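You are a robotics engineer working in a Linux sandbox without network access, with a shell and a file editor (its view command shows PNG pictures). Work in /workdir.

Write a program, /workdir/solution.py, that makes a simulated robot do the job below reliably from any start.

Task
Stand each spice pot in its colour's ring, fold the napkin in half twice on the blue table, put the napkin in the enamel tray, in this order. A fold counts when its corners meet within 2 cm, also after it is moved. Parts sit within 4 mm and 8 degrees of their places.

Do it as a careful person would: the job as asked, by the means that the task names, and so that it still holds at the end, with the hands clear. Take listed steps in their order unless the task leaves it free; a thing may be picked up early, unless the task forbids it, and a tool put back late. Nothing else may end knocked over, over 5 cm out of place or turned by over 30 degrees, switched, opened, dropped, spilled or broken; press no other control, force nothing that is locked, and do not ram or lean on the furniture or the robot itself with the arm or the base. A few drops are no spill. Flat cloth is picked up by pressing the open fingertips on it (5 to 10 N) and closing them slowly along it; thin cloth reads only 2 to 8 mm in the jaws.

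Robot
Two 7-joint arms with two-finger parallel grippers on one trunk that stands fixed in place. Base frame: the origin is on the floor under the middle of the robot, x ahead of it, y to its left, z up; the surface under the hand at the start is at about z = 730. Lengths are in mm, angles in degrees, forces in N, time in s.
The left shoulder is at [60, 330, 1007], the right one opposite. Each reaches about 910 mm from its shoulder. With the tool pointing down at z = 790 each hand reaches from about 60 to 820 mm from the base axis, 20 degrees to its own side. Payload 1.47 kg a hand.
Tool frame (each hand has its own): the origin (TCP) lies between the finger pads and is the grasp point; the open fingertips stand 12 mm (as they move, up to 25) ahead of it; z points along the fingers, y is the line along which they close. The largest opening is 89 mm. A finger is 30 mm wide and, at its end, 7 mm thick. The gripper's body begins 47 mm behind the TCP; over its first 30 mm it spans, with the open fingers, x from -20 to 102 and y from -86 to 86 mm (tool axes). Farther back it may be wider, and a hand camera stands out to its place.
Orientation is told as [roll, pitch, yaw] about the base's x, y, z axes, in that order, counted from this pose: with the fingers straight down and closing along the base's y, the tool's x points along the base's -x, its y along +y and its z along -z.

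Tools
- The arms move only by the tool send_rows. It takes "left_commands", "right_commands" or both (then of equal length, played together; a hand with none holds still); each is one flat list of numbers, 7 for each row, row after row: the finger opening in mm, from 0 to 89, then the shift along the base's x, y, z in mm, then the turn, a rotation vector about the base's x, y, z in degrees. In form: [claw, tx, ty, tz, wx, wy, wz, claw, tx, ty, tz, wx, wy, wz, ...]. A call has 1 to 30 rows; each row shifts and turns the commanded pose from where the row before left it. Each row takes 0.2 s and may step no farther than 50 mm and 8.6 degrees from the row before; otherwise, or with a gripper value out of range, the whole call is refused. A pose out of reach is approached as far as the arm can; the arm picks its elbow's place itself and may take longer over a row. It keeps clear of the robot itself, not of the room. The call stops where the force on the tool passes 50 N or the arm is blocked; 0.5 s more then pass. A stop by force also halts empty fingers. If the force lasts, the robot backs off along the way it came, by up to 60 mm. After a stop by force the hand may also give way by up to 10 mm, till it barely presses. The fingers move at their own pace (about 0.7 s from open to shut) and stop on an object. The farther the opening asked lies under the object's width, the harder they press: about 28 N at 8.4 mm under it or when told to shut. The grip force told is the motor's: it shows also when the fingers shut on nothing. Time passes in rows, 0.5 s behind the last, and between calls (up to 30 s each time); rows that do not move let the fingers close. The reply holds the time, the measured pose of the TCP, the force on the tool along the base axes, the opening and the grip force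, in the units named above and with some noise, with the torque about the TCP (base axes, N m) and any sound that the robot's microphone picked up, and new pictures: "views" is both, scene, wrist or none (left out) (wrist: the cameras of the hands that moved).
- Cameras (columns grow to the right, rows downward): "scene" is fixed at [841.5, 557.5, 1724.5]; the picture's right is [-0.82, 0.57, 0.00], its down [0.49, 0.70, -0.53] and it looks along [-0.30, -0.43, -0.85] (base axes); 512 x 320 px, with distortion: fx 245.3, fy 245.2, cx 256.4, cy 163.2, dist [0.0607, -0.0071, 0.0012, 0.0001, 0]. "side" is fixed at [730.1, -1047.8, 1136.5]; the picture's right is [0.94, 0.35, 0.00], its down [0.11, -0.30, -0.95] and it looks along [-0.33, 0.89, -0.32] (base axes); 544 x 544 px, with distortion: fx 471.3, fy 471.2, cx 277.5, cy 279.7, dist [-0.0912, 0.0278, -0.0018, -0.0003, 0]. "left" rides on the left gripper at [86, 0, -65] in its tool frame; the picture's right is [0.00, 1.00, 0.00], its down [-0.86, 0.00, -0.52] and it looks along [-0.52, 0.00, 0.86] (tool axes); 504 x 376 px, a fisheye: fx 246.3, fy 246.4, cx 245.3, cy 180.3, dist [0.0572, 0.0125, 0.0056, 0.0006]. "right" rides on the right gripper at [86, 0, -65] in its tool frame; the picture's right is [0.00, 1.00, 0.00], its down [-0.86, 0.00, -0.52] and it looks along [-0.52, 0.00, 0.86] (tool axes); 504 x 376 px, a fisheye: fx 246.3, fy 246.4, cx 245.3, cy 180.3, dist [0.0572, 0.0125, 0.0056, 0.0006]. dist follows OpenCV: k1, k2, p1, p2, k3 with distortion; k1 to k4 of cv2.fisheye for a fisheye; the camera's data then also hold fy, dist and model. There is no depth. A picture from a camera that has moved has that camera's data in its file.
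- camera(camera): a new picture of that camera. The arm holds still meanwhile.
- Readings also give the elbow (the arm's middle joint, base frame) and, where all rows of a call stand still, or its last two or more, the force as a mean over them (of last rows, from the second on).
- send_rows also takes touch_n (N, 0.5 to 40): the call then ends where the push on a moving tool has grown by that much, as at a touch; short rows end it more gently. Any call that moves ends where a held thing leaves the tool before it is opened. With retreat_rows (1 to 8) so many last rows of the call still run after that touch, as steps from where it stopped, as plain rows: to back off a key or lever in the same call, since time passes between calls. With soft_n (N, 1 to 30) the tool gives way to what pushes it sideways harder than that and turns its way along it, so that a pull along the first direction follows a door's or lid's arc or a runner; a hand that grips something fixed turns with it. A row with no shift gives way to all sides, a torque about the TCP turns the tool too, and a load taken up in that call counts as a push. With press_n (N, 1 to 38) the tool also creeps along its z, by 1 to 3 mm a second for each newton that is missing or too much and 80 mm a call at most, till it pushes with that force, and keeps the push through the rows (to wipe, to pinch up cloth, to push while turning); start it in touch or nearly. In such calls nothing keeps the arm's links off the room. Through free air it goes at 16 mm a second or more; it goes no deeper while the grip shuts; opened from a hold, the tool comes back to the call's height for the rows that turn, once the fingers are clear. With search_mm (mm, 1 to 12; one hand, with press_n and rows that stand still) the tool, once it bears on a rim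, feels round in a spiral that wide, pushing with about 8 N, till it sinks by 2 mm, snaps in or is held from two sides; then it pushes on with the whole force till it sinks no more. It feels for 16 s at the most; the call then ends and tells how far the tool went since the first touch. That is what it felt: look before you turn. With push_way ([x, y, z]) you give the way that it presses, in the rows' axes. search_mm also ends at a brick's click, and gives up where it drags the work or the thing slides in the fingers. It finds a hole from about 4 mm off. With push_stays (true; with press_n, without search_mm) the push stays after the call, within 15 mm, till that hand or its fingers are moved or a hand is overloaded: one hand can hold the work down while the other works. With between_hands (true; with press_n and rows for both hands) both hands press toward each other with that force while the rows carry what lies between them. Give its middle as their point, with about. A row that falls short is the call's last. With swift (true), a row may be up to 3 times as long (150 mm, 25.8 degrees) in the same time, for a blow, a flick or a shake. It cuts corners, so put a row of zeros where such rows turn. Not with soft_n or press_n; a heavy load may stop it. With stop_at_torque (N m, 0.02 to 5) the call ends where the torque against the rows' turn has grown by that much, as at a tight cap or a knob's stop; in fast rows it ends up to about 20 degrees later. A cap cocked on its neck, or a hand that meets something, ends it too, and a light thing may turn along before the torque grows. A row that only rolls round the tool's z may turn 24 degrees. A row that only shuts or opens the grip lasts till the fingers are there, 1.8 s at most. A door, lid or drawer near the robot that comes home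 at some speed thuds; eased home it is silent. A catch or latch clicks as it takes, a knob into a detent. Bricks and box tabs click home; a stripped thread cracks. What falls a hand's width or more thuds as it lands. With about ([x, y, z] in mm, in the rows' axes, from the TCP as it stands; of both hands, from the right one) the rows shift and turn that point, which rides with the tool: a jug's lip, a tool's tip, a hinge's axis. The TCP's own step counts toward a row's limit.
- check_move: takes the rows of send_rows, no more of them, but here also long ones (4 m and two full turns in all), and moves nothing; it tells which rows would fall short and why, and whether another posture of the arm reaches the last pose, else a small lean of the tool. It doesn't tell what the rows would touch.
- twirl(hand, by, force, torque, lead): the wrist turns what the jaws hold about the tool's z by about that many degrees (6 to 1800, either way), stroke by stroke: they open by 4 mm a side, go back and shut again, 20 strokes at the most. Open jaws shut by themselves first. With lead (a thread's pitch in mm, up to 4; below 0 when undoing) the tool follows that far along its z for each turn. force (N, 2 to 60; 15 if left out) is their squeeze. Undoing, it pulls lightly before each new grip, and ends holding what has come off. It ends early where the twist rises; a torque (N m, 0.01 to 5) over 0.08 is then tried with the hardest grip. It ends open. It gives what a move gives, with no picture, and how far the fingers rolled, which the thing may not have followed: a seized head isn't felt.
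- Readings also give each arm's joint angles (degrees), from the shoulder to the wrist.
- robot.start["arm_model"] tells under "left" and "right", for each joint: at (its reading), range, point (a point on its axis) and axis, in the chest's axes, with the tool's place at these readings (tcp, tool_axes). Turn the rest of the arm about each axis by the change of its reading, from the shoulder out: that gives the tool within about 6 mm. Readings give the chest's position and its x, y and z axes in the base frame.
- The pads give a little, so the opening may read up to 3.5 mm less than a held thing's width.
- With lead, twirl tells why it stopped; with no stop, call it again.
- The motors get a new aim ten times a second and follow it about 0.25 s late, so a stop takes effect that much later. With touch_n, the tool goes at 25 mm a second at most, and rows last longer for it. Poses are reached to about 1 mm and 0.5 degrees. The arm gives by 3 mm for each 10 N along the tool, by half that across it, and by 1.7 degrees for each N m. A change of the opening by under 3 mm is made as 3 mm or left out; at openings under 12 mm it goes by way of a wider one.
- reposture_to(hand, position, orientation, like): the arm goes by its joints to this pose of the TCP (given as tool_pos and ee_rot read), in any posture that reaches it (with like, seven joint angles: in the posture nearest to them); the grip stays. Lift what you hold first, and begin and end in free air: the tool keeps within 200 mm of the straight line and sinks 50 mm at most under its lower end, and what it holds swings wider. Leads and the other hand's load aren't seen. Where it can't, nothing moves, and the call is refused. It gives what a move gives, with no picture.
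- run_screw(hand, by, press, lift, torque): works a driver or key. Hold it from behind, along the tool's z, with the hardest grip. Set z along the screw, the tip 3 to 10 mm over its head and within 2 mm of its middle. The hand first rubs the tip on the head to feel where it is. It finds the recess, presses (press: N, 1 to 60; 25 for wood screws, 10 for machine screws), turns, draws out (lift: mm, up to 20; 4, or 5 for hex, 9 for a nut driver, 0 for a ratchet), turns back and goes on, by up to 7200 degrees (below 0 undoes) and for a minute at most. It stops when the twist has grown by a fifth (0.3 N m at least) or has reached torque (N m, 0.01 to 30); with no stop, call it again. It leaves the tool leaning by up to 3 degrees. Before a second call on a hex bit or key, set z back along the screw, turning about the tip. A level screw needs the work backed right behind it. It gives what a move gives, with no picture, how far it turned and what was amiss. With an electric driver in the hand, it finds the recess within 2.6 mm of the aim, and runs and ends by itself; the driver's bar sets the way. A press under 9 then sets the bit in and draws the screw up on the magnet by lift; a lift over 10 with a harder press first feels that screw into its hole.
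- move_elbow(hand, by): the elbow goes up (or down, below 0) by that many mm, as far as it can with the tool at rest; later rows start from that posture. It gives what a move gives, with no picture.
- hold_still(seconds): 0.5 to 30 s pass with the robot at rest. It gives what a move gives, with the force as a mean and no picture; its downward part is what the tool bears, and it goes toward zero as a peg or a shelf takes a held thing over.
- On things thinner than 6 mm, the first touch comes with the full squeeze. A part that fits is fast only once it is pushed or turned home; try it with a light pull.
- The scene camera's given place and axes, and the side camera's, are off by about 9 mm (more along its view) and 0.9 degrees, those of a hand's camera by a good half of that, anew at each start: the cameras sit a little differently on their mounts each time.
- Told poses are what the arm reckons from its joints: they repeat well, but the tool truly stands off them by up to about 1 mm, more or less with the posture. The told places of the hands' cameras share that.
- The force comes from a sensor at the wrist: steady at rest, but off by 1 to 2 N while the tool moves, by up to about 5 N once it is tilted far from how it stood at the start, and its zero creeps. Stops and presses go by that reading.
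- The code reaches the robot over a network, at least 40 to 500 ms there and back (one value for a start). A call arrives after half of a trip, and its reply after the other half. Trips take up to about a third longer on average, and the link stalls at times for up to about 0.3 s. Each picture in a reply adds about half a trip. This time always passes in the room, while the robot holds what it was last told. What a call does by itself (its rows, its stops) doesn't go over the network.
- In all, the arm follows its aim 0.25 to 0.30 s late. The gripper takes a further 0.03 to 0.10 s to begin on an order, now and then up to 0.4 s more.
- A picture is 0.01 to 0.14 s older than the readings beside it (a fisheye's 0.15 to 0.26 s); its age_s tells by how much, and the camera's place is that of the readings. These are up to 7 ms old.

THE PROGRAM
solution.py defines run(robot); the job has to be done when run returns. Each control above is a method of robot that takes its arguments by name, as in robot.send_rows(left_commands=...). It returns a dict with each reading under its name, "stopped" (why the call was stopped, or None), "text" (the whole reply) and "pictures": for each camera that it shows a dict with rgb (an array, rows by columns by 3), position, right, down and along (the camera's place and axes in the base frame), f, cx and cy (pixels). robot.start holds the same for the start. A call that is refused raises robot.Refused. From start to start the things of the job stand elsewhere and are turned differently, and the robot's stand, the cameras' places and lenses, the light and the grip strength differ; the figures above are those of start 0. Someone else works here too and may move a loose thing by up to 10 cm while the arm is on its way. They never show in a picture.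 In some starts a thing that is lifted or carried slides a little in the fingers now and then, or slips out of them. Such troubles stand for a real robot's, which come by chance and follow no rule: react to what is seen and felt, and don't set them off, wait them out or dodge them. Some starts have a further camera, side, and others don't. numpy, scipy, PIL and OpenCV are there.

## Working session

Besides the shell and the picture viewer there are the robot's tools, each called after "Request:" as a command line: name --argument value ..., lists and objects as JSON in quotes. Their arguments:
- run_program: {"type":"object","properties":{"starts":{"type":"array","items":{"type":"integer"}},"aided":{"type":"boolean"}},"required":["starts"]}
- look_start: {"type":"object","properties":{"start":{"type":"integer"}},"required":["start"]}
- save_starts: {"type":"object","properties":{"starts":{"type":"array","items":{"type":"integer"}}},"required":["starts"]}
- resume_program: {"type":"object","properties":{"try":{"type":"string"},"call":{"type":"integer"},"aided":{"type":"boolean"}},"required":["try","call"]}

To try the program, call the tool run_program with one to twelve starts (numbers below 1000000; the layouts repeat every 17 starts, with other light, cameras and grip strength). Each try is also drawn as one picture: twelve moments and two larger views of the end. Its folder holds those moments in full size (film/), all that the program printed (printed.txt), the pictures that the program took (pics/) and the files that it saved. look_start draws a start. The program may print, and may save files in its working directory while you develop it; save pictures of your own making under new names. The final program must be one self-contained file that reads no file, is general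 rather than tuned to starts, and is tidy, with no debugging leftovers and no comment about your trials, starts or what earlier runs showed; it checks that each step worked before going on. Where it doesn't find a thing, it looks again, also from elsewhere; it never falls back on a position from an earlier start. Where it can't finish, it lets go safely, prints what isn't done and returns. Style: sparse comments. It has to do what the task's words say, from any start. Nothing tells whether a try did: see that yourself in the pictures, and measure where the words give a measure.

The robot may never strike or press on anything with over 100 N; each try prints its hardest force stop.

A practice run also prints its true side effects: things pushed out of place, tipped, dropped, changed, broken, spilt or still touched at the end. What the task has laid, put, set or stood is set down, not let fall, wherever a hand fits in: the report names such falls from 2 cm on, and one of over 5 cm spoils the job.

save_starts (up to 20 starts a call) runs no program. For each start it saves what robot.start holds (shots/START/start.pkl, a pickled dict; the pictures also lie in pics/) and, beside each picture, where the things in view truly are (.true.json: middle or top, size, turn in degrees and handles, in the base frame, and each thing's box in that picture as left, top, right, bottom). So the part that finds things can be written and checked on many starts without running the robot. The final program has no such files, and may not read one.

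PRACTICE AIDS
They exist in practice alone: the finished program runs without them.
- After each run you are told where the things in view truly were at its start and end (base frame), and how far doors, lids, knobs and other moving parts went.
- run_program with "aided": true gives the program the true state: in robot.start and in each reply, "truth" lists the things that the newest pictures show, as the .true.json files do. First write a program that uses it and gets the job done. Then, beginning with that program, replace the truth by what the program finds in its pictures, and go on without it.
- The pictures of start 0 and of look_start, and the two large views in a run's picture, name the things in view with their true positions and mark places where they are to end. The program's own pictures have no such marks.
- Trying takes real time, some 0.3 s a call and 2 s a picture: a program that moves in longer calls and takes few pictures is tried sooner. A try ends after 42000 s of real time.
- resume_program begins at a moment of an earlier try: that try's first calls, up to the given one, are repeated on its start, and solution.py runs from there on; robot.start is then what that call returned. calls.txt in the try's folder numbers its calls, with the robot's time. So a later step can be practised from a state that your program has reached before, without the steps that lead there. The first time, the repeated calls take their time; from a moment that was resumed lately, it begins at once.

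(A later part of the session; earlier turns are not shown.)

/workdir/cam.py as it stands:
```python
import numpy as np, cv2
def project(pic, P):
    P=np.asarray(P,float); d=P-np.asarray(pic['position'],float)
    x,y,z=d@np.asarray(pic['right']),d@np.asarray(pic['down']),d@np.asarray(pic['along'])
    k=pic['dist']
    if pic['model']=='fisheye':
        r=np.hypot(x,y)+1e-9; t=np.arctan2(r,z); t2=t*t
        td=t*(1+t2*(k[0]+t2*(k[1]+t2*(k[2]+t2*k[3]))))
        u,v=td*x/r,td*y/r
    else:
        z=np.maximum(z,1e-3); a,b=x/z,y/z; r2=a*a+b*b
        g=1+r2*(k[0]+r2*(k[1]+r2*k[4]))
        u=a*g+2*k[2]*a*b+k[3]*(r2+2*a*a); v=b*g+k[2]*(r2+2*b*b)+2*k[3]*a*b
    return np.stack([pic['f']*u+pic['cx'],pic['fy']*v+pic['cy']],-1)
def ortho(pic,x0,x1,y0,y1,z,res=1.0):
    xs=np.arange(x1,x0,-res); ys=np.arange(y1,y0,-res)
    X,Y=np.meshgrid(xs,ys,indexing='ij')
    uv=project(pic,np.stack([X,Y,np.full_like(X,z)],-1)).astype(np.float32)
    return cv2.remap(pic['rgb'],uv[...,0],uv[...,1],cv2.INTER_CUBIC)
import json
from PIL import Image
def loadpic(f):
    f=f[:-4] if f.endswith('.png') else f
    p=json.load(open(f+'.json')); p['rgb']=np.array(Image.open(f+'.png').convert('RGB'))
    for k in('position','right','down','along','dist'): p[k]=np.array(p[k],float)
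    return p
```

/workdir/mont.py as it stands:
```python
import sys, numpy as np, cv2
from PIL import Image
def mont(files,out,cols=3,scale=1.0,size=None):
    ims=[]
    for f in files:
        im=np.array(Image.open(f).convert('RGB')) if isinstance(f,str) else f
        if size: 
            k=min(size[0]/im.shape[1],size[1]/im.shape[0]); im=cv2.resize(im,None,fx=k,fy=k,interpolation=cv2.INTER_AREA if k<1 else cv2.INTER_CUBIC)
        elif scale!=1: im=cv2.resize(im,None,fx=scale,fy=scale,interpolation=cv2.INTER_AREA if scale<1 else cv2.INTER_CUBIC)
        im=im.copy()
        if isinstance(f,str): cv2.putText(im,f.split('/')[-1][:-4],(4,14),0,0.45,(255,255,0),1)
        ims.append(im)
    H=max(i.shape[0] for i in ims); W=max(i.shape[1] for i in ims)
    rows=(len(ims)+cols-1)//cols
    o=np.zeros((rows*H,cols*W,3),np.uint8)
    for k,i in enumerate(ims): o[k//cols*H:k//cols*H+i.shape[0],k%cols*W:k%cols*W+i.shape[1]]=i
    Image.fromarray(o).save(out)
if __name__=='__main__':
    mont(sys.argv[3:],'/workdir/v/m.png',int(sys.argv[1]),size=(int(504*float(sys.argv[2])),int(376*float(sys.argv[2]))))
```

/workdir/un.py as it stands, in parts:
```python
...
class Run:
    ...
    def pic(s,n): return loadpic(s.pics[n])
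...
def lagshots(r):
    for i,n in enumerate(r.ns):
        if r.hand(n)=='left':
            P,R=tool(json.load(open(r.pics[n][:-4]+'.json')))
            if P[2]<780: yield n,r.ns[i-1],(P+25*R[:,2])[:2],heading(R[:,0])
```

Request:
run_program --starts '[2012,2013,2014,2015,2016,2017,2018,2019,2020,2021,2022,2023]'

```text
start 2012: the program ran to its end; ended at 1827 s after 923 calls; force stops 0; side effects: none; picture: runs/146_start2012/film.png
truly, at the start (base frame, mm): spice stand middle [494.0, -321.0, 743.0], turned 5.0 degrees; salt pot middle [272.0, -456.0, 758.0], turned -80.0 degrees; pepper pot middle [495.0, -532.0, 758.0], turned 64.0 degrees; chilli pot middle [408.0, -513.0, 758.0], turned 58.0 degrees; turmeric pot middle [505.0, -459.0, 758.0], turned 19.0 degrees; coriander pot middle [735.0, -555.0, 758.0], turned 35.0 degrees; cumin pot middle [642.0, -549.0, 758.0], turned -63.0 degrees; ginger pot middle [464.0, -597.0, 758.0], turned 33.0 degrees; cloves pot middle [565.0, -655.0, 758.0], turned 108.0 degrees; napkin middle [565.0, 315.0, 749.0], its own corners [[544.0, 436.0, 735.0], [416.0, 271.0, 735.0], [561.0, 183.0, 735.0], [699.0, 355.0, 735.0]], 39% lying open; blue table top [640.0, -55.0, 730.0], turned -90.0 degrees; linen tray top [566.0, 313.0, 734.0], turned -121.0 degrees; enamel tray middle [566.0, 313.0, 742.0], turned -121.0 degrees; yellow t-shirt middle [730.0, -47.0, 763.0], its own corners (two of the hem, then the upper outer ends) [[677.0, -126.0, 732.0], [657.0, 49.0, 735.0], [725.0, 20.0, 731.0], [733.0, -69.0, 731.0]], the middle of its top edge [747.0, 17.0, 732.0], 18% lying open
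truly, at the end (base frame, mm): spice stand middle [494.0, -321.0, 743.0], turned 5.0 degrees; salt pot middle [548.0, -317.0, 770.0], turned -134.0 degrees; pepper pot middle [524.0, -276.0, 770.0], turned 55.0 degrees; chilli pot middle [477.0, -271.0, 770.0], turned 103.0 degrees; turmeric pot middle [444.0, -304.0, 770.0], turned 105.0 degrees; coriander pot middle [447.0, -350.0, 770.0], turned -5.0 degrees; cumin pot middle [486.0, -375.0, 770.0], turned -51.0 degrees; ginger pot middle [531.0, -361.0, 770.0], turned 110.0 degrees; cloves pot middle [494.0, -321.0, 770.0], turned 172.0 degrees; napkin middle [412.0, 35.0, 732.0], its own corners [[557.0, -102.0, 738.0], [253.0, -132.0, 731.0], [252.0, 206.0, 731.0], [575.0, 168.0, 759.0]], 94% lying open; blue table top [640.0, -55.0, 730.0], turned -90.0 degrees; linen tray top [564.0, 314.0, 734.0], turned -121.0 degrees; enamel tray middle [564.0, 314.0, 742.0], turned -121.0 degrees
truly, parts that move: door lever turns from 0 (shut) to 40 (open) degrees: -0 at the start, -0 to -0 on the way, -0 at the end
Trouble: the second fold's corners do not meet
Trouble: a pinch caught no cloth
Trouble: the napkin does not lie flat
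Trouble: the napkin could not be spread out
Trouble: the napkin could not be spread out
Not done: the napkin is not folded in the tray: the napkin could not be spread out

start 2013: the program ran to its end; ended at 610 s after 366 calls; force stops 0; side effects: none; picture: runs/146_start2013/film.png
truly, at the start (base frame, mm): spice stand middle [459.0, -118.0, 743.0], turned -97.0 degrees; salt pot middle [438.0, -324.0, 758.0], turned 22.0 degrees; pepper pot middle [553.0, -307.0, 758.0], turned 10.0 degrees; chilli pot middle [723.0, -448.0, 758.0], turned 121.0 degrees; turmeric pot middle [671.0, -358.0, 758.0], turned -178.0 degrees; coriander pot middle [652.0, -162.0, 758.0], turned 10.0 degrees; cumin pot middle [539.0, -538.0, 758.0], turned -17.0 degrees; ginger pot middle [630.0, -477.0, 758.0], turned -89.0 degrees; cloves pot middle [334.0, -482.0, 758.0], turned 154.0 degrees; napkin middle [679.0, 401.0, 749.0], its own corners [[594.0, 489.0, 735.0], [580.0, 281.0, 735.0], [749.0, 288.0, 735.0], [768.0, 509.0, 735.0]], 39% lying open; blue table top [690.0, 45.0, 730.0], turned -90.0 degrees; linen tray top [682.0, 400.0, 734.0], turned -87.0 degrees
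truly, at the end (base frame, mm): spice stand middle [459.0, -119.0, 743.0], turned -97.0 degrees; salt pot middle [452.0, -173.0, 770.0], turned 14.0 degrees; pepper pot middle [496.0, -158.0, 770.0], turned 54.0 degrees; chilli pot middle [513.0, -114.0, 770.0], turned -132.0 degrees; turmeric pot middle [488.0, -74.0, 770.0], turned 153.0 degrees; coriander pot middle [440.0, -68.0, 770.0], turned 14.0 degrees; cumin pot middle [407.0, -101.0, 770.0], turned 79.0 degrees; ginger pot middle [413.0, -147.0, 770.0], turned -131.0 degrees; cloves pot middle [458.0, -120.0, 770.0], turned -152.0 degrees; napkin middle [677.0, 401.0, 739.0], its own corners [[773.0, 332.0, 737.0], [760.0, 323.0, 736.0], [760.0, 323.0, 736.0], [759.0, 330.0, 735.0]], 26% lying open; blue table top [690.0, 45.0, 730.0], turned -90.0 degrees; linen tray top [680.0, 398.0, 734.0], turned -88.0 degrees; inner sleeve middle [520.0, -665.0, 767.0], turned 0.0 degrees; enamel tray middle [680.0, 398.0, 742.0], turned -88.0 degrees
Done.

start 2014: the program ran to its end; ended at 847 s after 487 calls; force stops 0; side effects: none; picture: runs/146_start2014/film.png
truly, at the start (base frame, mm): spice stand middle [463.0, -309.0, 743.0], turned 7.0 degrees; salt pot middle [652.0, -610.0, 758.0], turned -149.0 degrees; pepper pot middle [482.0, -529.0, 758.0], turned -37.0 degrees; chilli pot middle [557.0, -586.0, 758.0], turned 148.0 degrees; turmeric pot middle [560.0, -439.0, 758.0], turned -60.0 degrees; coriander pot middle [583.0, -658.0, 758.0], turned 180.0 degrees; cumin pot middle [417.0, -495.0, 758.0], turned -132.0 degrees; ginger pot middle [371.0, -621.0, 758.0], turned 168.0 degrees; cloves pot middle [270.0, -444.0, 758.0], turned 153.0 degrees; napkin middle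 [588.0, 308.0, 749.0], its own corners [[506.0, 398.0, 735.0], [484.0, 191.0, 735.0], [654.0, 193.0, 735.0], [681.0, 412.0, 735.0]], 39% lying open; blue table top [640.0, -105.0, 730.0], turned -90.0 degrees; linen tray top [590.0, 306.0, 734.0], turned -89.0 degrees
truly, at the end (base frame, mm): spice stand middle [463.0, -309.0, 743.0], turned 8.0 degrees; salt pot middle [517.0, -302.0, 770.0], turned 155.0 degrees; pepper pot middle [491.0, -263.0, 770.0], turned -41.0 degrees; chilli pot middle [444.0, -259.0, 770.0], turned -165.0 degrees; turmeric pot middle [412.0, -292.0, 770.0], turned 24.0 degrees; coriander pot middle [418.0, -340.0, 770.0], turned 179.0 degrees; cumin pot middle [459.0, -363.0, 770.0], turned -113.0 degrees; ginger pot middle [503.0, -347.0, 770.0], turned -105.0 degrees; cloves pot middle [463.0, -309.0, 770.0], turned -175.0 degrees; napkin middle [582.0, 307.0, 740.0], its own corners [[661.0, 221.0, 737.0], [658.0, 221.0, 735.0], [654.0, 217.0, 735.0], [658.0, 231.0, 735.0]], 25% lying open; blue table top [640.0, -105.0, 730.0], turned -90.0 degrees; linen tray top [590.0, 308.0, 734.0], turned -89.0 degrees; enamel tray middle [590.0, 308.0, 742.0], turned -89.0 degrees
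truly, parts that move: door lever turns from 0 (shut) to 40 (open) degrees: -0 at the start, -0 to -0 on the way, -0 at the end
Trouble: a pot was lost on its way
Done.

start 2015: the program ran to its end; ended at 1502 s after 779 calls; force stops 0; side effects: none; picture: runs/146_start2015/film.png
truly, at the start (base frame, mm): spice stand middle [365.0, -83.0, 743.0], turned -75.0 degrees; salt pot middle [629.0, -449.0, 758.0], turned 20.0 degrees; pepper pot middle [495.0, -322.0, 758.0], turned -151.0 degrees; chilli pot middle [564.0, -317.0, 758.0], turned -179.0 degrees; turmeric pot middle [564.0, -450.0, 758.0], turned -147.0 degrees; coriander pot middle [709.0, -468.0, 758.0], turned 117.0 degrees; cumin pot middle [386.0, -358.0, 758.0], turned 105.0 degrees; ginger pot middle [588.0, -542.0, 758.0], turned -155.0 degrees; cloves pot middle [785.0, -541.0, 758.0], turned -26.0 degrees; napkin middle [664.0, 390.0, 749.0], its own corners [[614.0, 502.0, 735.0], [529.0, 312.0, 735.0], [691.0, 260.0, 735.0], [785.0, 460.0, 735.0]], 39% lying open; blue table top [640.0, 45.0, 730.0], turned -90.0 degrees; linen tray top [666.0, 388.0, 734.0], turned -107.0 degrees; yellow t-shirt middle [730.0, 53.0, 763.0], its own corners (two of the hem, then the upper outer ends) [[677.0, -26.0, 732.0], [657.0, 149.0, 735.0], [725.0, 120.0, 731.0], [733.0, 31.0, 731.0]], the middle of its top edge [747.0, 117.0, 732.0], 18% lying open; enamel tray middle [666.0, 388.0, 742.0], turned -107.0 degrees; folded teal t-shirt middle [778.0, -262.0, 761.0], turned -89.0 degrees; folded teal t-shirt middle [789.0, -269.0, 740.0], turned -91.0 degrees
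truly, at the end (base frame, mm): spice stand middle [363.0, -118.0, 743.0], turned -77.0 degrees; salt pot middle [375.0, -170.0, 770.0], turned 46.0 degrees; pepper pot middle [411.0, -140.0, 770.0], turned -85.0 degrees; chilli pot middle [411.0, -94.0, 770.0], turned -63.0 degrees; turmeric pot middle [374.0, -65.0, 770.0], turned -147.0 degrees; coriander pot middle [330.0, -75.0, 770.0], turned -142.0 degrees; cumin pot middle [309.0, -117.0, 770.0], turned -161.0 degrees; ginger pot middle [328.0, -159.0, 770.0], turned -173.0 degrees; cloves pot middle [362.0, -118.0, 770.0], turned 29.0 degrees; napkin middle [387.0, 160.0, 734.0], its own corners [[502.0, 15.0, 738.0], [569.0, 228.0, 733.0], [249.0, 240.0, 732.0], [274.0, 32.0, 745.0]], 71% lying open; blue table top [640.0, 45.0, 730.0], turned -90.0 degrees; linen tray top [664.0, 389.0, 734.0], turned -107.0 degrees; inner sleeve middle [470.0, -665.0, 767.0], turned 0.0 degrees; enamel tray middle [664.0, 389.0, 742.0], turned -107.0 degrees
Trouble: the napkin's corners have drifted apart in the tray
Trouble: the fingers could not be set on the napkin
Trouble: the fingers could not be set on the napkin
Trouble: a hand could not get over the napkin
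Trouble: the fingers could not be set on the napkin
Trouble: a hand could not get over the napkin
Trouble: the fingers could not be set on the napkin
Trouble: the fingers could not be set on the napkin
Trouble: the fingers could not be set on the napkin
Trouble: the napkin could not be spread out
Not done: the napkin is not folded in the tray: the napkin could not be spread out

start 2016: the program ran to its end; ended at 641 s after 360 calls; force stops 0; side effects: none; picture: runs/146_start2016/film.png
truly, at the start (base frame, mm): spice stand middle [487.0, -155.0, 743.0], turned 67.0 degrees; salt pot middle [493.0, -525.0, 758.0], turned -35.0 degrees; pepper pot middle [563.0, -297.0, 758.0], turned -160.0 degrees; chilli pot middle [433.0, -417.0, 758.0], turned 91.0 degrees; turmeric pot middle [613.0, -416.0, 758.0], turned 52.0 degrees; coriander pot middle [672.0, -536.0, 758.0], turned 140.0 degrees; cumin pot middle [825.0, -444.0, 758.0], turned -40.0 degrees; ginger pot middle [737.0, -421.0, 758.0], turned 19.0 degrees; cloves pot middle [504.0, -387.0, 758.0], turned -124.0 degrees; napkin middle [450.0, 314.0, 749.0], its own corners [[403.0, 427.0, 735.0], [314.0, 239.0, 735.0], [474.0, 184.0, 735.0], [573.0, 381.0, 735.0]], 39% lying open; blue table top [640.0, 45.0, 730.0], turned -90.0 degrees; linen tray top [452.0, 312.0, 734.0], turned -109.0 degrees; inner sleeve middle [470.0, -665.0, 767.0], turned 0.0 degrees; enamel tray middle [452.0, 312.0, 742.0], turned -109.0 degrees; flame spreader middle [455.0, -760.0, 743.0], turned 0.0 degrees; outer sleeve middle [580.0, -695.0, 764.0], turned 0.0 degrees
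truly, at the end (base frame, mm): spice stand middle [486.0, -156.0, 743.0], turned 67.0 degrees; salt pot middle [507.0, -106.0, 770.0], turned -33.0 degrees; pepper pot middle [460.0, -109.0, 770.0], turned -135.0 degrees; chilli pot middle [433.0, -147.0, 770.0], turned -176.0 degrees; turmeric pot middle [445.0, -191.0, 770.0], turned 13.0 degrees; coriander pot middle [489.0, -210.0, 770.0], turned 161.0 degrees; cumin pot middle [530.0, -187.0, 770.0], turned 23.0 degrees; ginger pot middle [538.0, -141.0, 770.0], turned 132.0 degrees; cloves pot middle [486.0, -155.0, 770.0], turned -94.0 degrees; napkin middle [445.0, 314.0, 740.0], its own corners [[495.0, 211.0, 739.0], [489.0, 210.0, 736.0], [487.0, 206.0, 736.0], [490.0, 213.0, 735.0]], 26% lying open; blue table top [640.0, 45.0, 730.0], turned -90.0 degrees; linen tray top [453.0, 311.0, 734.0], turned -108.0 degrees; enamel tray middle [453.0, 311.0, 742.0], turned -108.0 degrees; inner sleeve middle [470.0, -665.0, 767.0], turned 0.0 degrees
Done.

start 2017: the program ran to its end; ended at 684 s after 360 calls; force stops 0; side effects: none; picture: runs/146_start2017/film.png
truly, at the start (base frame, mm): spice stand middle [595.0, -375.0, 743.0], turned -90.0 degrees; salt pot middle [752.0, -620.0, 758.0], turned -123.0 degrees; pepper pot middle [365.0, -244.0, 758.0], turned -104.0 degrees; chilli pot middle [606.0, -520.0, 758.0], turned 17.0 degrees; turmeric pot middle [734.0, -553.0, 758.0], turned 53.0 degrees; coriander pot middle [649.0, -611.0, 758.0], turned 162.0 degrees; cumin pot middle [360.0, -448.0, 758.0], turned 61.0 degrees; ginger pot middle [509.0, -485.0, 758.0], turned 86.0 degrees; cloves pot middle [585.0, -646.0, 758.0], turned 98.0 degrees; napkin middle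 [527.0, 268.0, 749.0], its own corners [[471.0, 377.0, 735.0], [397.0, 182.0, 735.0], [561.0, 140.0, 735.0], [643.0, 345.0, 735.0]], 39% lying open; blue table top [690.0, -55.0, 730.0], turned -90.0 degrees; linen tray top [529.0, 266.0, 734.0], turned -104.0 degrees; inner sleeve middle [520.0, -765.0, 767.0], turned 0.0 degrees; enamel tray middle [529.0, 266.0, 742.0], turned -104.0 degrees; flame spreader middle [505.0, -860.0, 743.0], turned 0.0 degrees; yellow t-shirt middle [780.0, -47.0, 763.0], its own corners (two of the hem, then the upper outer ends) [[727.0, -126.0, 732.0], [707.0, 49.0, 735.0], [775.0, 20.0, 731.0], [783.0, -69.0, 731.0]], the middle of its top edge [797.0, 17.0, 732.0], 18% lying open
truly, at the end (base frame, mm): spice stand middle [595.0, -375.0, 743.0], turned -90.0 degrees; salt pot middle [594.0, -430.0, 770.0], turned -100.0 degrees; pepper pot middle [636.0, -409.0, 770.0], turned -69.0 degrees; chilli pot middle [648.0, -364.0, 770.0], turned -41.0 degrees; turmeric pot middle [617.0, -326.0, 770.0], turned 89.0 degrees; coriander pot middle [570.0, -328.0, 770.0], turned -146.0 degrees; cumin pot middle [542.0, -365.0, 770.0], turned 160.0 degrees; ginger pot middle [552.0, -409.0, 770.0], turned 54.0 degrees; cloves pot middle [594.0, -376.0, 770.0], turned 125.0 degrees; napkin middle [524.0, 264.0, 739.0], its own corners [[581.0, 168.0, 736.0], [574.0, 162.0, 738.0], [573.0, 162.0, 737.0], [577.0, 166.0, 735.0]], 25% lying open; blue table top [690.0, -55.0, 730.0], turned -90.0 degrees; linen tray top [528.0, 264.0, 734.0], turned -104.0 degrees; enamel tray middle [528.0, 264.0, 742.0], turned -104.0 degrees
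Done.

start 2018: the program ran to its end; ended at 1152 s after 595 calls; force stops 0; side effects: none; picture: runs/146_start2018/film.png
truly, at the start (base frame, mm): spice stand middle [512.0, -254.0, 743.0], turned 102.0 degrees; salt pot middle [549.0, -406.0, 758.0], turned 82.0 degrees; pepper pot middle [543.0, -460.0, 758.0], turned 177.0 degrees; chilli pot middle [603.0, -410.0, 758.0], turned 174.0 degrees; turmeric pot middle [553.0, -550.0, 758.0], turned 121.0 degrees; coriander pot middle [692.0, -162.0, 758.0], turned -168.0 degrees; cumin pot middle [686.0, -345.0, 758.0], turned 179.0 degrees; ginger pot middle [694.0, -509.0, 758.0], turned 121.0 degrees; cloves pot middle [712.0, -441.0, 758.0], turned 38.0 degrees; napkin middle [657.0, 420.0, 749.0], its own corners [[624.0, 538.0, 735.0], [513.0, 362.0, 735.0], [665.0, 288.0, 735.0], [787.0, 473.0, 735.0]], 39% lying open; blue table top [740.0, 45.0, 730.0], turned -90.0 degrees; linen tray top [659.0, 418.0, 734.0], turned -116.0 degrees
truly, at the end (base frame, mm): spice stand middle [512.0, -254.0, 743.0], turned 102.0 degrees; salt pot middle [501.0, -202.0, 770.0], turned 86.0 degrees; pepper pot middle [463.0, -231.0, 770.0], turned -57.0 degrees; chilli pot middle [463.0, -278.0, 770.0], turned 118.0 degrees; turmeric pot middle [499.0, -308.0, 770.0], turned 147.0 degrees; coriander pot middle [545.0, -297.0, 770.0], turned -145.0 degrees; cumin pot middle [566.0, -254.0, 770.0], turned -91.0 degrees; ginger pot middle [546.0, -212.0, 770.0], turned 98.0 degrees; cloves pot middle [511.0, -254.0, 770.0], turned 57.0 degrees; napkin middle [663.0, 440.0, 742.0], its own corners [[723.0, 333.0, 736.0], [714.0, 326.0, 736.0], [710.0, 324.0, 735.0], [633.0, 520.0,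 763.0]], 26% lying open; blue table top [740.0, 45.0, 730.0], turned -90.0 degrees; linen tray top [662.0, 419.0, 734.0], turned -115.0 degrees; enamel tray middle [662.0, 419.0, 742.0], turned -115.0 degrees; inner sleeve middle [570.0, -665.0, 767.0], turned 0.0 degrees
Trouble: the white pot slipped from the fingers
Trouble: a pinch caught no cloth
Trouble: the second fold's corners do not meet
Trouble: the fingers could not be set on the napkin
Done.

start 2019: the program ran to its end; ended at 589 s after 350 calls; force stops 0; side effects: none; picture: runs/146_start2019/film.png
truly, at the start (base frame, mm): spice stand middle [417.0, -263.0, 743.0], turned -81.0 degrees; salt pot middle [539.0, -377.0, 758.0], turned 176.0 degrees; pepper pot middle [856.0, -465.0, 758.0], turned 2.0 degrees; chilli pot middle [788.0, -598.0, 758.0], turned 139.0 degrees; turmeric pot middle [568.0, -492.0, 758.0], turned 66.0 degrees; coriander pot middle [636.0, -505.0, 758.0], turned 23.0 degrees; cumin pot middle [630.0, -433.0, 758.0], turned 44.0 degrees; ginger pot middle [567.0, -432.0, 758.0], turned -78.0 degrees; cloves pot middle [570.0, -147.0, 758.0], turned -159.0 degrees; napkin middle [519.0, 296.0, 749.0], its own corners [[436.0, 386.0, 735.0], [416.0, 179.0, 735.0], [586.0, 182.0, 735.0], [610.0, 402.0, 735.0]], 39% lying open; blue table top [690.0, -5.0, 730.0], turned -90.0 degrees; linen tray top [521.0, 295.0, 734.0], turned -88.0 degrees; enamel tray middle [521.0, 295.0, 742.0], turned -88.0 degrees
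truly, at the end (base frame, mm): spice stand middle [414.0, -261.0, 743.0], turned -82.0 degrees; salt pot middle [423.0, -315.0, 770.0], turned -169.0 degrees; pepper pot middle [460.0, -289.0, 770.0], turned 72.0 degrees; chilli pot middle [464.0, -242.0, 770.0], turned 91.0 degrees; turmeric pot middle [430.0, -209.0, 770.0], turned 67.0 degrees; coriander pot middle [382.0, -217.0, 770.0], turned 74.0 degrees; cumin pot middle [360.0, -258.0, 770.0], turned 140.0 degrees; ginger pot middle [378.0, -301.0, 770.0], turned -65.0 degrees; cloves pot middle [415.0, -261.0, 770.0], turned -169.0 degrees; napkin middle [513.0, 292.0, 739.0], its own corners [[597.0, 213.0, 744.0], [590.0, 206.0, 735.0], [588.0, 208.0, 735.0], [593.0, 215.0, 735.0]], 24% lying open; blue table top [690.0, -5.0, 730.0], turned -90.0 degrees; linen tray top [521.0, 293.0, 734.0], turned -89.0 degrees; enamel tray middle [521.0, 293.0, 742.0], turned -89.0 degrees; inner sleeve middle [520.0, -715.0, 767.0], turned 0.0 degrees
Done.

start 2020: the program ran to its end; ended at 780 s after 417 calls; force stops 0; side effects: none; picture: runs/146_start2020/film.png
truly, at the start (base frame, mm): spice stand middle [465.0, -260.0, 743.0], turned 150.0 degrees; salt pot middle [462.0, -659.0, 758.0], turned -158.0 degrees; pepper pot middle [386.0, -478.0, 758.0], turned -132.0 degrees; chilli pot middle [533.0, -596.0, 758.0], turned -97.0 degrees; turmeric pot middle [460.0, -597.0, 758.0], turned 39.0 degrees; coriander pot middle [786.0, -590.0, 758.0], turned 30.0 degrees; cumin pot middle [587.0, -623.0, 758.0], turned 132.0 degrees; ginger pot middle [628.0, -682.0, 758.0], turned 129.0 degrees; cloves pot middle [640.0, -557.0, 758.0], turned 179.0 degrees; napkin middle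 [691.0, 187.0, 749.0], its own corners [[624.0, 290.0, 735.0], [571.0, 88.0, 735.0], [738.0, 64.0, 735.0], [799.0, 276.0, 735.0]], 39% lying open; blue table top [690.0, -105.0, 730.0], turned -90.0 degrees; linen tray top [693.0, 186.0, 734.0], turned -98.0 degrees; inner sleeve middle [520.0, -815.0, 767.0], turned 0.0 degrees
truly, at the end (base frame, mm): spice stand middle [465.0, -259.0, 743.0], turned 150.0 degrees; salt pot middle [420.0, -232.0, 770.0], turned -23.0 degrees; pepper pot middle [416.0, -279.0, 770.0], turned -176.0 degrees; chilli pot middle [449.0, -311.0, 770.0], turned -84.0 degrees; turmeric pot middle [495.0, -304.0, 770.0], turned 108.0 degrees; coriander pot middle [519.0, -263.0, 770.0], turned 135.0 degrees; cumin pot middle [502.0, -219.0, 770.0], turned 118.0 degrees; ginger pot middle [457.0, -206.0, 770.0], turned 168.0 degrees; cloves pot middle [464.0, -259.0, 770.0], turned -150.0 degrees; napkin middle [694.0, 190.0, 739.0], its own corners [[763.0, 105.0, 743.0], [755.0, 95.0, 737.0], [758.0, 91.0, 735.0], [759.0, 101.0, 735.0]], 27% lying open; blue table top [690.0, -105.0, 730.0], turned -90.0 degrees; linen tray top [694.0, 186.0, 734.0], turned -98.0 degrees; door lever middle [9.0, 682.0, 1021.0], turned to -0.0 degrees (shut 0.0, open 40.0)
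truly, parts that move: door lever turns from 0 (shut) to 40 (open) degrees: -0 at the start, -0 to -0 on the way, -0 at the end
Trouble: the white pot slipped from the fingers
Done.

start 2021: the program ran to its end; ended at 960 s after 521 calls; force stops 0; side effects: none; picture: runs/146_start2021/film.png
truly, at the start (base frame, mm): spice stand middle [650.0, -391.0, 743.0], turned -77.0 degrees; salt pot middle [413.0, -524.0, 758.0], turned 95.0 degrees; pepper pot middle [519.0, -329.0, 758.0], turned -123.0 degrees; chilli pot middle [714.0, -636.0, 758.0], turned 126.0 degrees; turmeric pot middle [543.0, -541.0, 758.0], turned 133.0 degrees; coriander pot middle [630.0, -660.0, 758.0], turned -19.0 degrees; cumin pot middle [616.0, -544.0, 758.0], turned 2.0 degrees; ginger pot middle [800.0, -594.0, 758.0], turned -154.0 degrees; cloves pot middle [716.0, -559.0, 758.0], turned 58.0 degrees; napkin middle [636.0, 306.0, 749.0], its own corners [[569.0, 408.0, 735.0], [516.0, 207.0, 735.0], [684.0, 183.0, 735.0], [744.0, 395.0, 735.0]], 39% lying open; blue table top [740.0, -55.0, 730.0], turned -90.0 degrees; linen tray top [638.0, 304.0, 734.0], turned -98.0 degrees; enamel tray middle [638.0, 304.0, 742.0], turned -98.0 degrees; yellow t-shirt middle [830.0, -47.0, 763.0], its own corners (two of the hem, then the upper outer ends) [[777.0, -126.0, 732.0], [757.0, 49.0, 735.0], [825.0, 20.0, 731.0], [833.0, -69.0, 731.0]], the middle of its top edge [847.0, 17.0, 732.0], 18% lying open
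truly, at the end (base frame, mm): spice stand middle [651.0, -391.0, 743.0], turned -77.0 degrees; salt pot middle [664.0, -444.0, 770.0], turned 134.0 degrees; pepper pot middle [699.0, -413.0, 770.0], turned -58.0 degrees; chilli pot middle [699.0, -367.0, 770.0], turned 24.0 degrees; turmeric pot middle [662.0, -338.0, 770.0], turned 145.0 degrees; coriander pot middle [617.0, -348.0, 770.0], turned 120.0 degrees; cumin pot middle [598.0, -391.0, 770.0], turned -63.0 degrees; ginger pot middle [618.0, -434.0, 770.0], turned -172.0 degrees; cloves pot middle [651.0, -391.0, 770.0], turned 72.0 degrees; napkin middle [632.0, 303.0, 739.0], its own corners [[696.0, 218.0, 738.0], [691.0, 206.0, 737.0], [687.0, 202.0, 735.0], [692.0, 204.0, 735.0]], 25% lying open; blue table top [740.0, -55.0, 730.0], turned -90.0 degrees; linen tray top [640.0, 305.0, 734.0], turned -98.0 degrees; enamel tray middle [640.0, 305.0, 742.0], turned -98.0 degrees; door lever middle [59.0, 732.0, 1021.0], turned to -0.0 degrees (shut 0.0, open 40.0)
truly, parts that move: door lever turns from 0 (shut) to 40 (open) degrees: -0 at the start, -0 to -0 on the way, -0 at the end
Trouble: a pot was lost on its way
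Trouble: a pot slipped from the fingers
Trouble: the red pot slipped from the fingers
Done.

start 2022: the program ran to its end; ended at 700 s after 421 calls; force stops 0; side effects: none; picture: runs/146_start2022/film.png
truly, at the start (base frame, mm): spice stand middle [515.0, -252.0, 743.0], turned -7.0 degrees; salt pot middle [471.0, -522.0, 758.0], turned 3.0 degrees; pepper pot middle [625.0, -544.0, 758.0], turned 117.0 degrees; chilli pot middle [393.0, -359.0, 758.0], turned -164.0 degrees; turmeric pot middle [545.0, -506.0, 758.0], turned -131.0 degrees; coriander pot middle [652.0, -609.0, 758.0], turned 18.0 degrees; cumin pot middle [405.0, -569.0, 758.0], turned -68.0 degrees; ginger pot middle [550.0, -565.0, 758.0], turned 7.0 degrees; cloves pot middle [822.0, -533.0, 758.0], turned 72.0 degrees; napkin middle [525.0, 279.0, 749.0], its own corners [[441.0, 368.0, 735.0], [423.0, 161.0, 735.0], [593.0, 166.0, 735.0], [615.0, 386.0, 735.0]], 39% lying open; blue table top [640.0, -55.0, 730.0], turned -90.0 degrees; linen tray top [527.0, 278.0, 734.0], turned -88.0 degrees; inner sleeve middle [470.0, -765.0, 767.0], turned 0.0 degrees; flame spreader middle [455.0, -860.0, 743.0], turned 0.0 degrees; outer sleeve middle [580.0, -795.0, 764.0], turned 0.0 degrees; filler cap middle [480.0, -940.0, 740.0], turned 0.0 degrees
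truly, at the end (base frame, mm): spice stand middle [515.0, -253.0, 743.0], turned -7.0 degrees; salt pot middle [568.0, -261.0, 770.0], turned 110.0 degrees; pepper pot middle [553.0, -215.0, 770.0], turned 92.0 degrees; chilli pot middle [508.0, -201.0, 770.0], turned -153.0 degrees; turmeric pot middle [469.0, -225.0, 770.0], turned -54.0 degrees; coriander pot middle [464.0, -270.0, 770.0], turned -28.0 degrees; cumin pot middle [497.0, -305.0, 770.0], turned -53.0 degrees; ginger pot middle [543.0, -300.0, 770.0], turned 93.0 degrees; cloves pot middle [514.0, -254.0, 770.0], turned 96.0 degrees; napkin middle [518.0, 278.0, 739.0], its own corners [[598.0, 202.0, 743.0], [593.0, 200.0, 737.0], [592.0, 183.0, 736.0], [595.0, 190.0, 735.0]], 26% lying open; blue table top [640.0, -55.0, 730.0], turned -90.0 degrees; linen tray top [525.0, 280.0, 734.0], turned -88.0 degrees; enamel tray middle [525.0, 280.0, 742.0], turned -88.0 degrees
truly, parts that move: door lever turns from 0 (shut) to 40 (open) degrees: -0 at the start, -0 to -0 on the way, -0 at the end
Trouble: the black pot does not stand there
Trouble: a pinch caught no cloth
Done.

start 2023: the program ran to its end; ended at 664 s after 383 calls; force stops 1, the hardest at 58 N; side effects: none; picture: runs/146_start2023/film.png
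truly, at the start (base frame, mm): spice stand middle [447.0, -171.0, 743.0], turned -123.0 degrees; salt pot middle [770.0, -473.0, 758.0], turned 158.0 degrees; pepper pot middle [609.0, -325.0, 758.0], turned -73.0 degrees; chilli pot middle [518.0, -535.0, 758.0], turned -17.0 degrees; turmeric pot middle [613.0, -380.0, 758.0], turned -84.0 degrees; coriander pot middle [519.0, -387.0, 758.0], turned -47.0 degrees; cumin pot middle [634.0, -497.0, 758.0], turned -143.0 degrees; ginger pot middle [623.0, -446.0, 758.0], turned 89.0 degrees; cloves pot middle [365.0, -483.0, 758.0], turned 134.0 degrees; napkin middle [670.0, 318.0, 749.0], its own corners [[560.0, 372.0, 735.0], [618.0, 172.0, 735.0], [775.0, 237.0, 735.0], [717.0, 450.0, 735.0]], 39% lying open; blue table top [640.0, -5.0, 730.0], turned -90.0 degrees; linen tray top [673.0, 318.0, 734.0], turned -67.0 degrees; enamel tray middle [673.0, 318.0, 742.0], turned -67.0 degrees; yellow t-shirt middle [730.0, 3.0, 763.0], its own corners (two of the hem, then the upper outer ends) [[677.0, -76.0, 732.0], [657.0, 99.0, 735.0], [725.0, 70.0, 731.0], [733.0, -19.0, 731.0]], the middle of its top edge [747.0, 67.0, 732.0], 18% lying open
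truly, at the end (base frame, mm): spice stand middle [447.0, -172.0, 743.0], turned -123.0 degrees; salt pot middle [417.0, -217.0, 770.0], turned 136.0 degrees; pepper pot middle [464.0, -224.0, 770.0], turned 9.0 degrees; chilli pot middle [497.0, -190.0, 770.0], turned 77.0 degrees; turmeric pot middle [493.0, -144.0, 770.0], turned -138.0 degrees; coriander pot middle [453.0, -118.0, 770.0], turned -51.0 degrees; cumin pot middle [409.0, -133.0, 770.0], turned -37.0 degrees; ginger pot middle [392.0, -177.0, 770.0], turned -134.0 degrees; cloves pot middle [448.0, -172.0, 770.0], turned 180.0 degrees; napkin middle [676.0, 337.0, 739.0], its own corners [[789.0, 315.0, 737.0], [791.0, 304.0, 739.0], [782.0, 306.0, 736.0], [777.0, 315.0, 734.0]], 26% lying open; blue table top [640.0, -5.0, 730.0], turned -90.0 degrees; linen tray top [671.0, 315.0, 734.0], turned -67.0 degrees; inner sleeve middle [470.0, -715.0, 767.0], turned 0.0 degrees; enamel tray middle [671.0, 315.0, 742.0], turned -67.0 degrees
Trouble: the green pot does not stand there
Done.
```

```bash
cd /workdir; cat un.py up.py; ls runs/146_start2012 runs/146_start2012/pics | head -30; cmp solution.py sol_146.py
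```

```text
from spy import *
import os,pickle,io,contextlib
from cam import loadpic,ortho
from mont import mont
def quiet(f,*a,**k):
    with contextlib.redirect_stdout(io.StringIO()): return f(*a,**k)
class Run:
    def __init__(s,name):
        s.d='runs/'+name; s.name=name
        s.pics={int(os.path.basename(f)[:-4].split('_')[0]):f for f in sorted(glob.glob(s.d+'/pics/*t.png')) if '/000_' not in f}
        s.ns=sorted(s.pics); f=s.d+'/mounts.pkl'
        if not os.path.exists(f):
            M={}; R=[]; L=[]
            for n in s.ns[:16]:
                h=s.hand(n)
                if h=='right' and L: break
                v=View(loadpic(s.pics[n]),np.zeros(6),88); e=empty_stand(v)
                if e: (R if h=='right' else L).append((v,e[0])); col=e[1] if len(R)==1 and not L else col
            M['right'],st,_=calibrate(*zip(*R[1:])); M['left'],_,_=calibrate(*zip(*L),fixed=st); M['stand']=st; M['colours']=col
            pickle.dump(M,open(f,'wb'))
        s.M=pickle.load(open(f,'rb'))
    def hand(s,n): return 'left' if 'left' in os.path.basename(s.pics[n]) else 'right'
    def pic(s,n): return loadpic(s.pics[n])
    def view(s,n,gap=88): return View(s.pic(n),s.M[s.hand(n)],gap)
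def tool(p):
    R=np.array([p[k] for k in('right','down','along')],float).T@np.array([[0,1,0],[-0.857,0,-0.515],[-0.515,0,0.857]]); return np.array(p['position'])-R@CAMERA,R
def lagshots(r):
    for i,n in enumerate(r.ns):
        if r.hand(n)=='left':
            P,R=tool(json.load(open(r.pics[n][:-4]+'.json')))
            if P[2]<780: yield n,r.ns[i-1],(P+25*R[:,2])[:2],heading(R[:,0])
# up.py cols scale run:n,n
import sys,glob
from mont import mont
fs=[]
for a in sys.argv[3:]:
    r,ns=a.split(':'); fs+=[glob.glob(f'runs/{r}/pics/{int(n):03d}_*t.png')[0] for n in ns.split(',')]
k=float(sys.argv[2]); mont(fs,'v/m.png',int(sys.argv[1]),size=(int(504*k),int(376*k)))
runs/146_start2012:
calls.txt
film
film.png
pics
printed.txt
solution.py

runs/146_start2012/pics:
000_left.json
000_left.png
000_right.json
000_right.png
000_scene.json
000_scene.png
000_side.json
000_side.png
004_right.json
004_right.png
007_right.json
007_right.png
010_right.json
010_right.png
015_right.json
015_right.png
020_right.json
020_right.png
023_right.json
023_right.png
026_right.json
```

```bash
cd /workdir && cat > t44.py <<'E'
from un import *
ims=[]
for k in sys.argv[1:]:
    r=Run(k); ls=list(lagshots(r)); print(k,[(n,t.round().tolist()) for n,_,t,_ in ls])
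    grp=[ls[0]]
    for l in ls[1:]:
        if l[0]-grp[-1][0]<12: grp.append(l)
    def o(n,c,half=125,px=300,z=734):
        im=ortho(r.pic(n),c[0]-half,c[0]+half,c[1]-half,c[1]+half,z,2*half/px).copy()[:px,:px]; cv2.putText(im,f'{k[-4:]} #{n}',(5,15),0,0.5,(255,255,0),1); return im
    def j(n):
        im=cv2.resize(r.pic(n)['rgb'][160:320,165:325],(300,300),interpolation=cv2.INTER_CUBIC); cv2.putText(im,f'#{n}',(5,15),0,0.5,(255,255,0),1); return im
    q=r.ns[r.ns.index(grp[-1][0])+1]; sc=[g for g in grp if abs(g[2][1]-grp[0][2][1])<50]
    ims+=[o(grp[0][1],grp[0][2]-[70,125],200),j(sc[-1][0]),j(grp[len(sc)][0]),j(grp[-1][0]),o(q,grp[-1][2]+[-70,40])]
    print('  after',r.ns[r.ns.index(q):][:10])
mont(ims,'v/m.png',5)
E
python3 t44.py 146_start2012 146_start2018 146_start2015
```

```text
146_start2012 [(328, [434.0, 172.0]), (331, [438.0, -72.0]), (334, [441.0, -65.0]), (336, [439.0, -86.0]), (338, [438.0, -80.0])]
  after [351, 355, 378, 402, 425, 448, 466, 468, 491, 514]
146_start2018 [(424, [516.0, 171.0]), (427, [516.0, -76.0]), (429, [521.0, -71.0]), (431, [521.0, -78.0]), (580, [515.0, 166.0]), (586, [515.0, 167.0]), (589, [518.0, -71.0]), (592, [521.0, -63.0]), (594, [518.0, -69.0])]
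  after [444, 448, 471, 485, 487, 489, 512, 535, 550, 572]
146_start2015 [(360, [436.0, 292.0]), (363, [435.0, 45.0]), (365, [437.0, 57.0])]
  after [379, 381, 391, 393, 408, 410, 415, 417, 427, 442]
```

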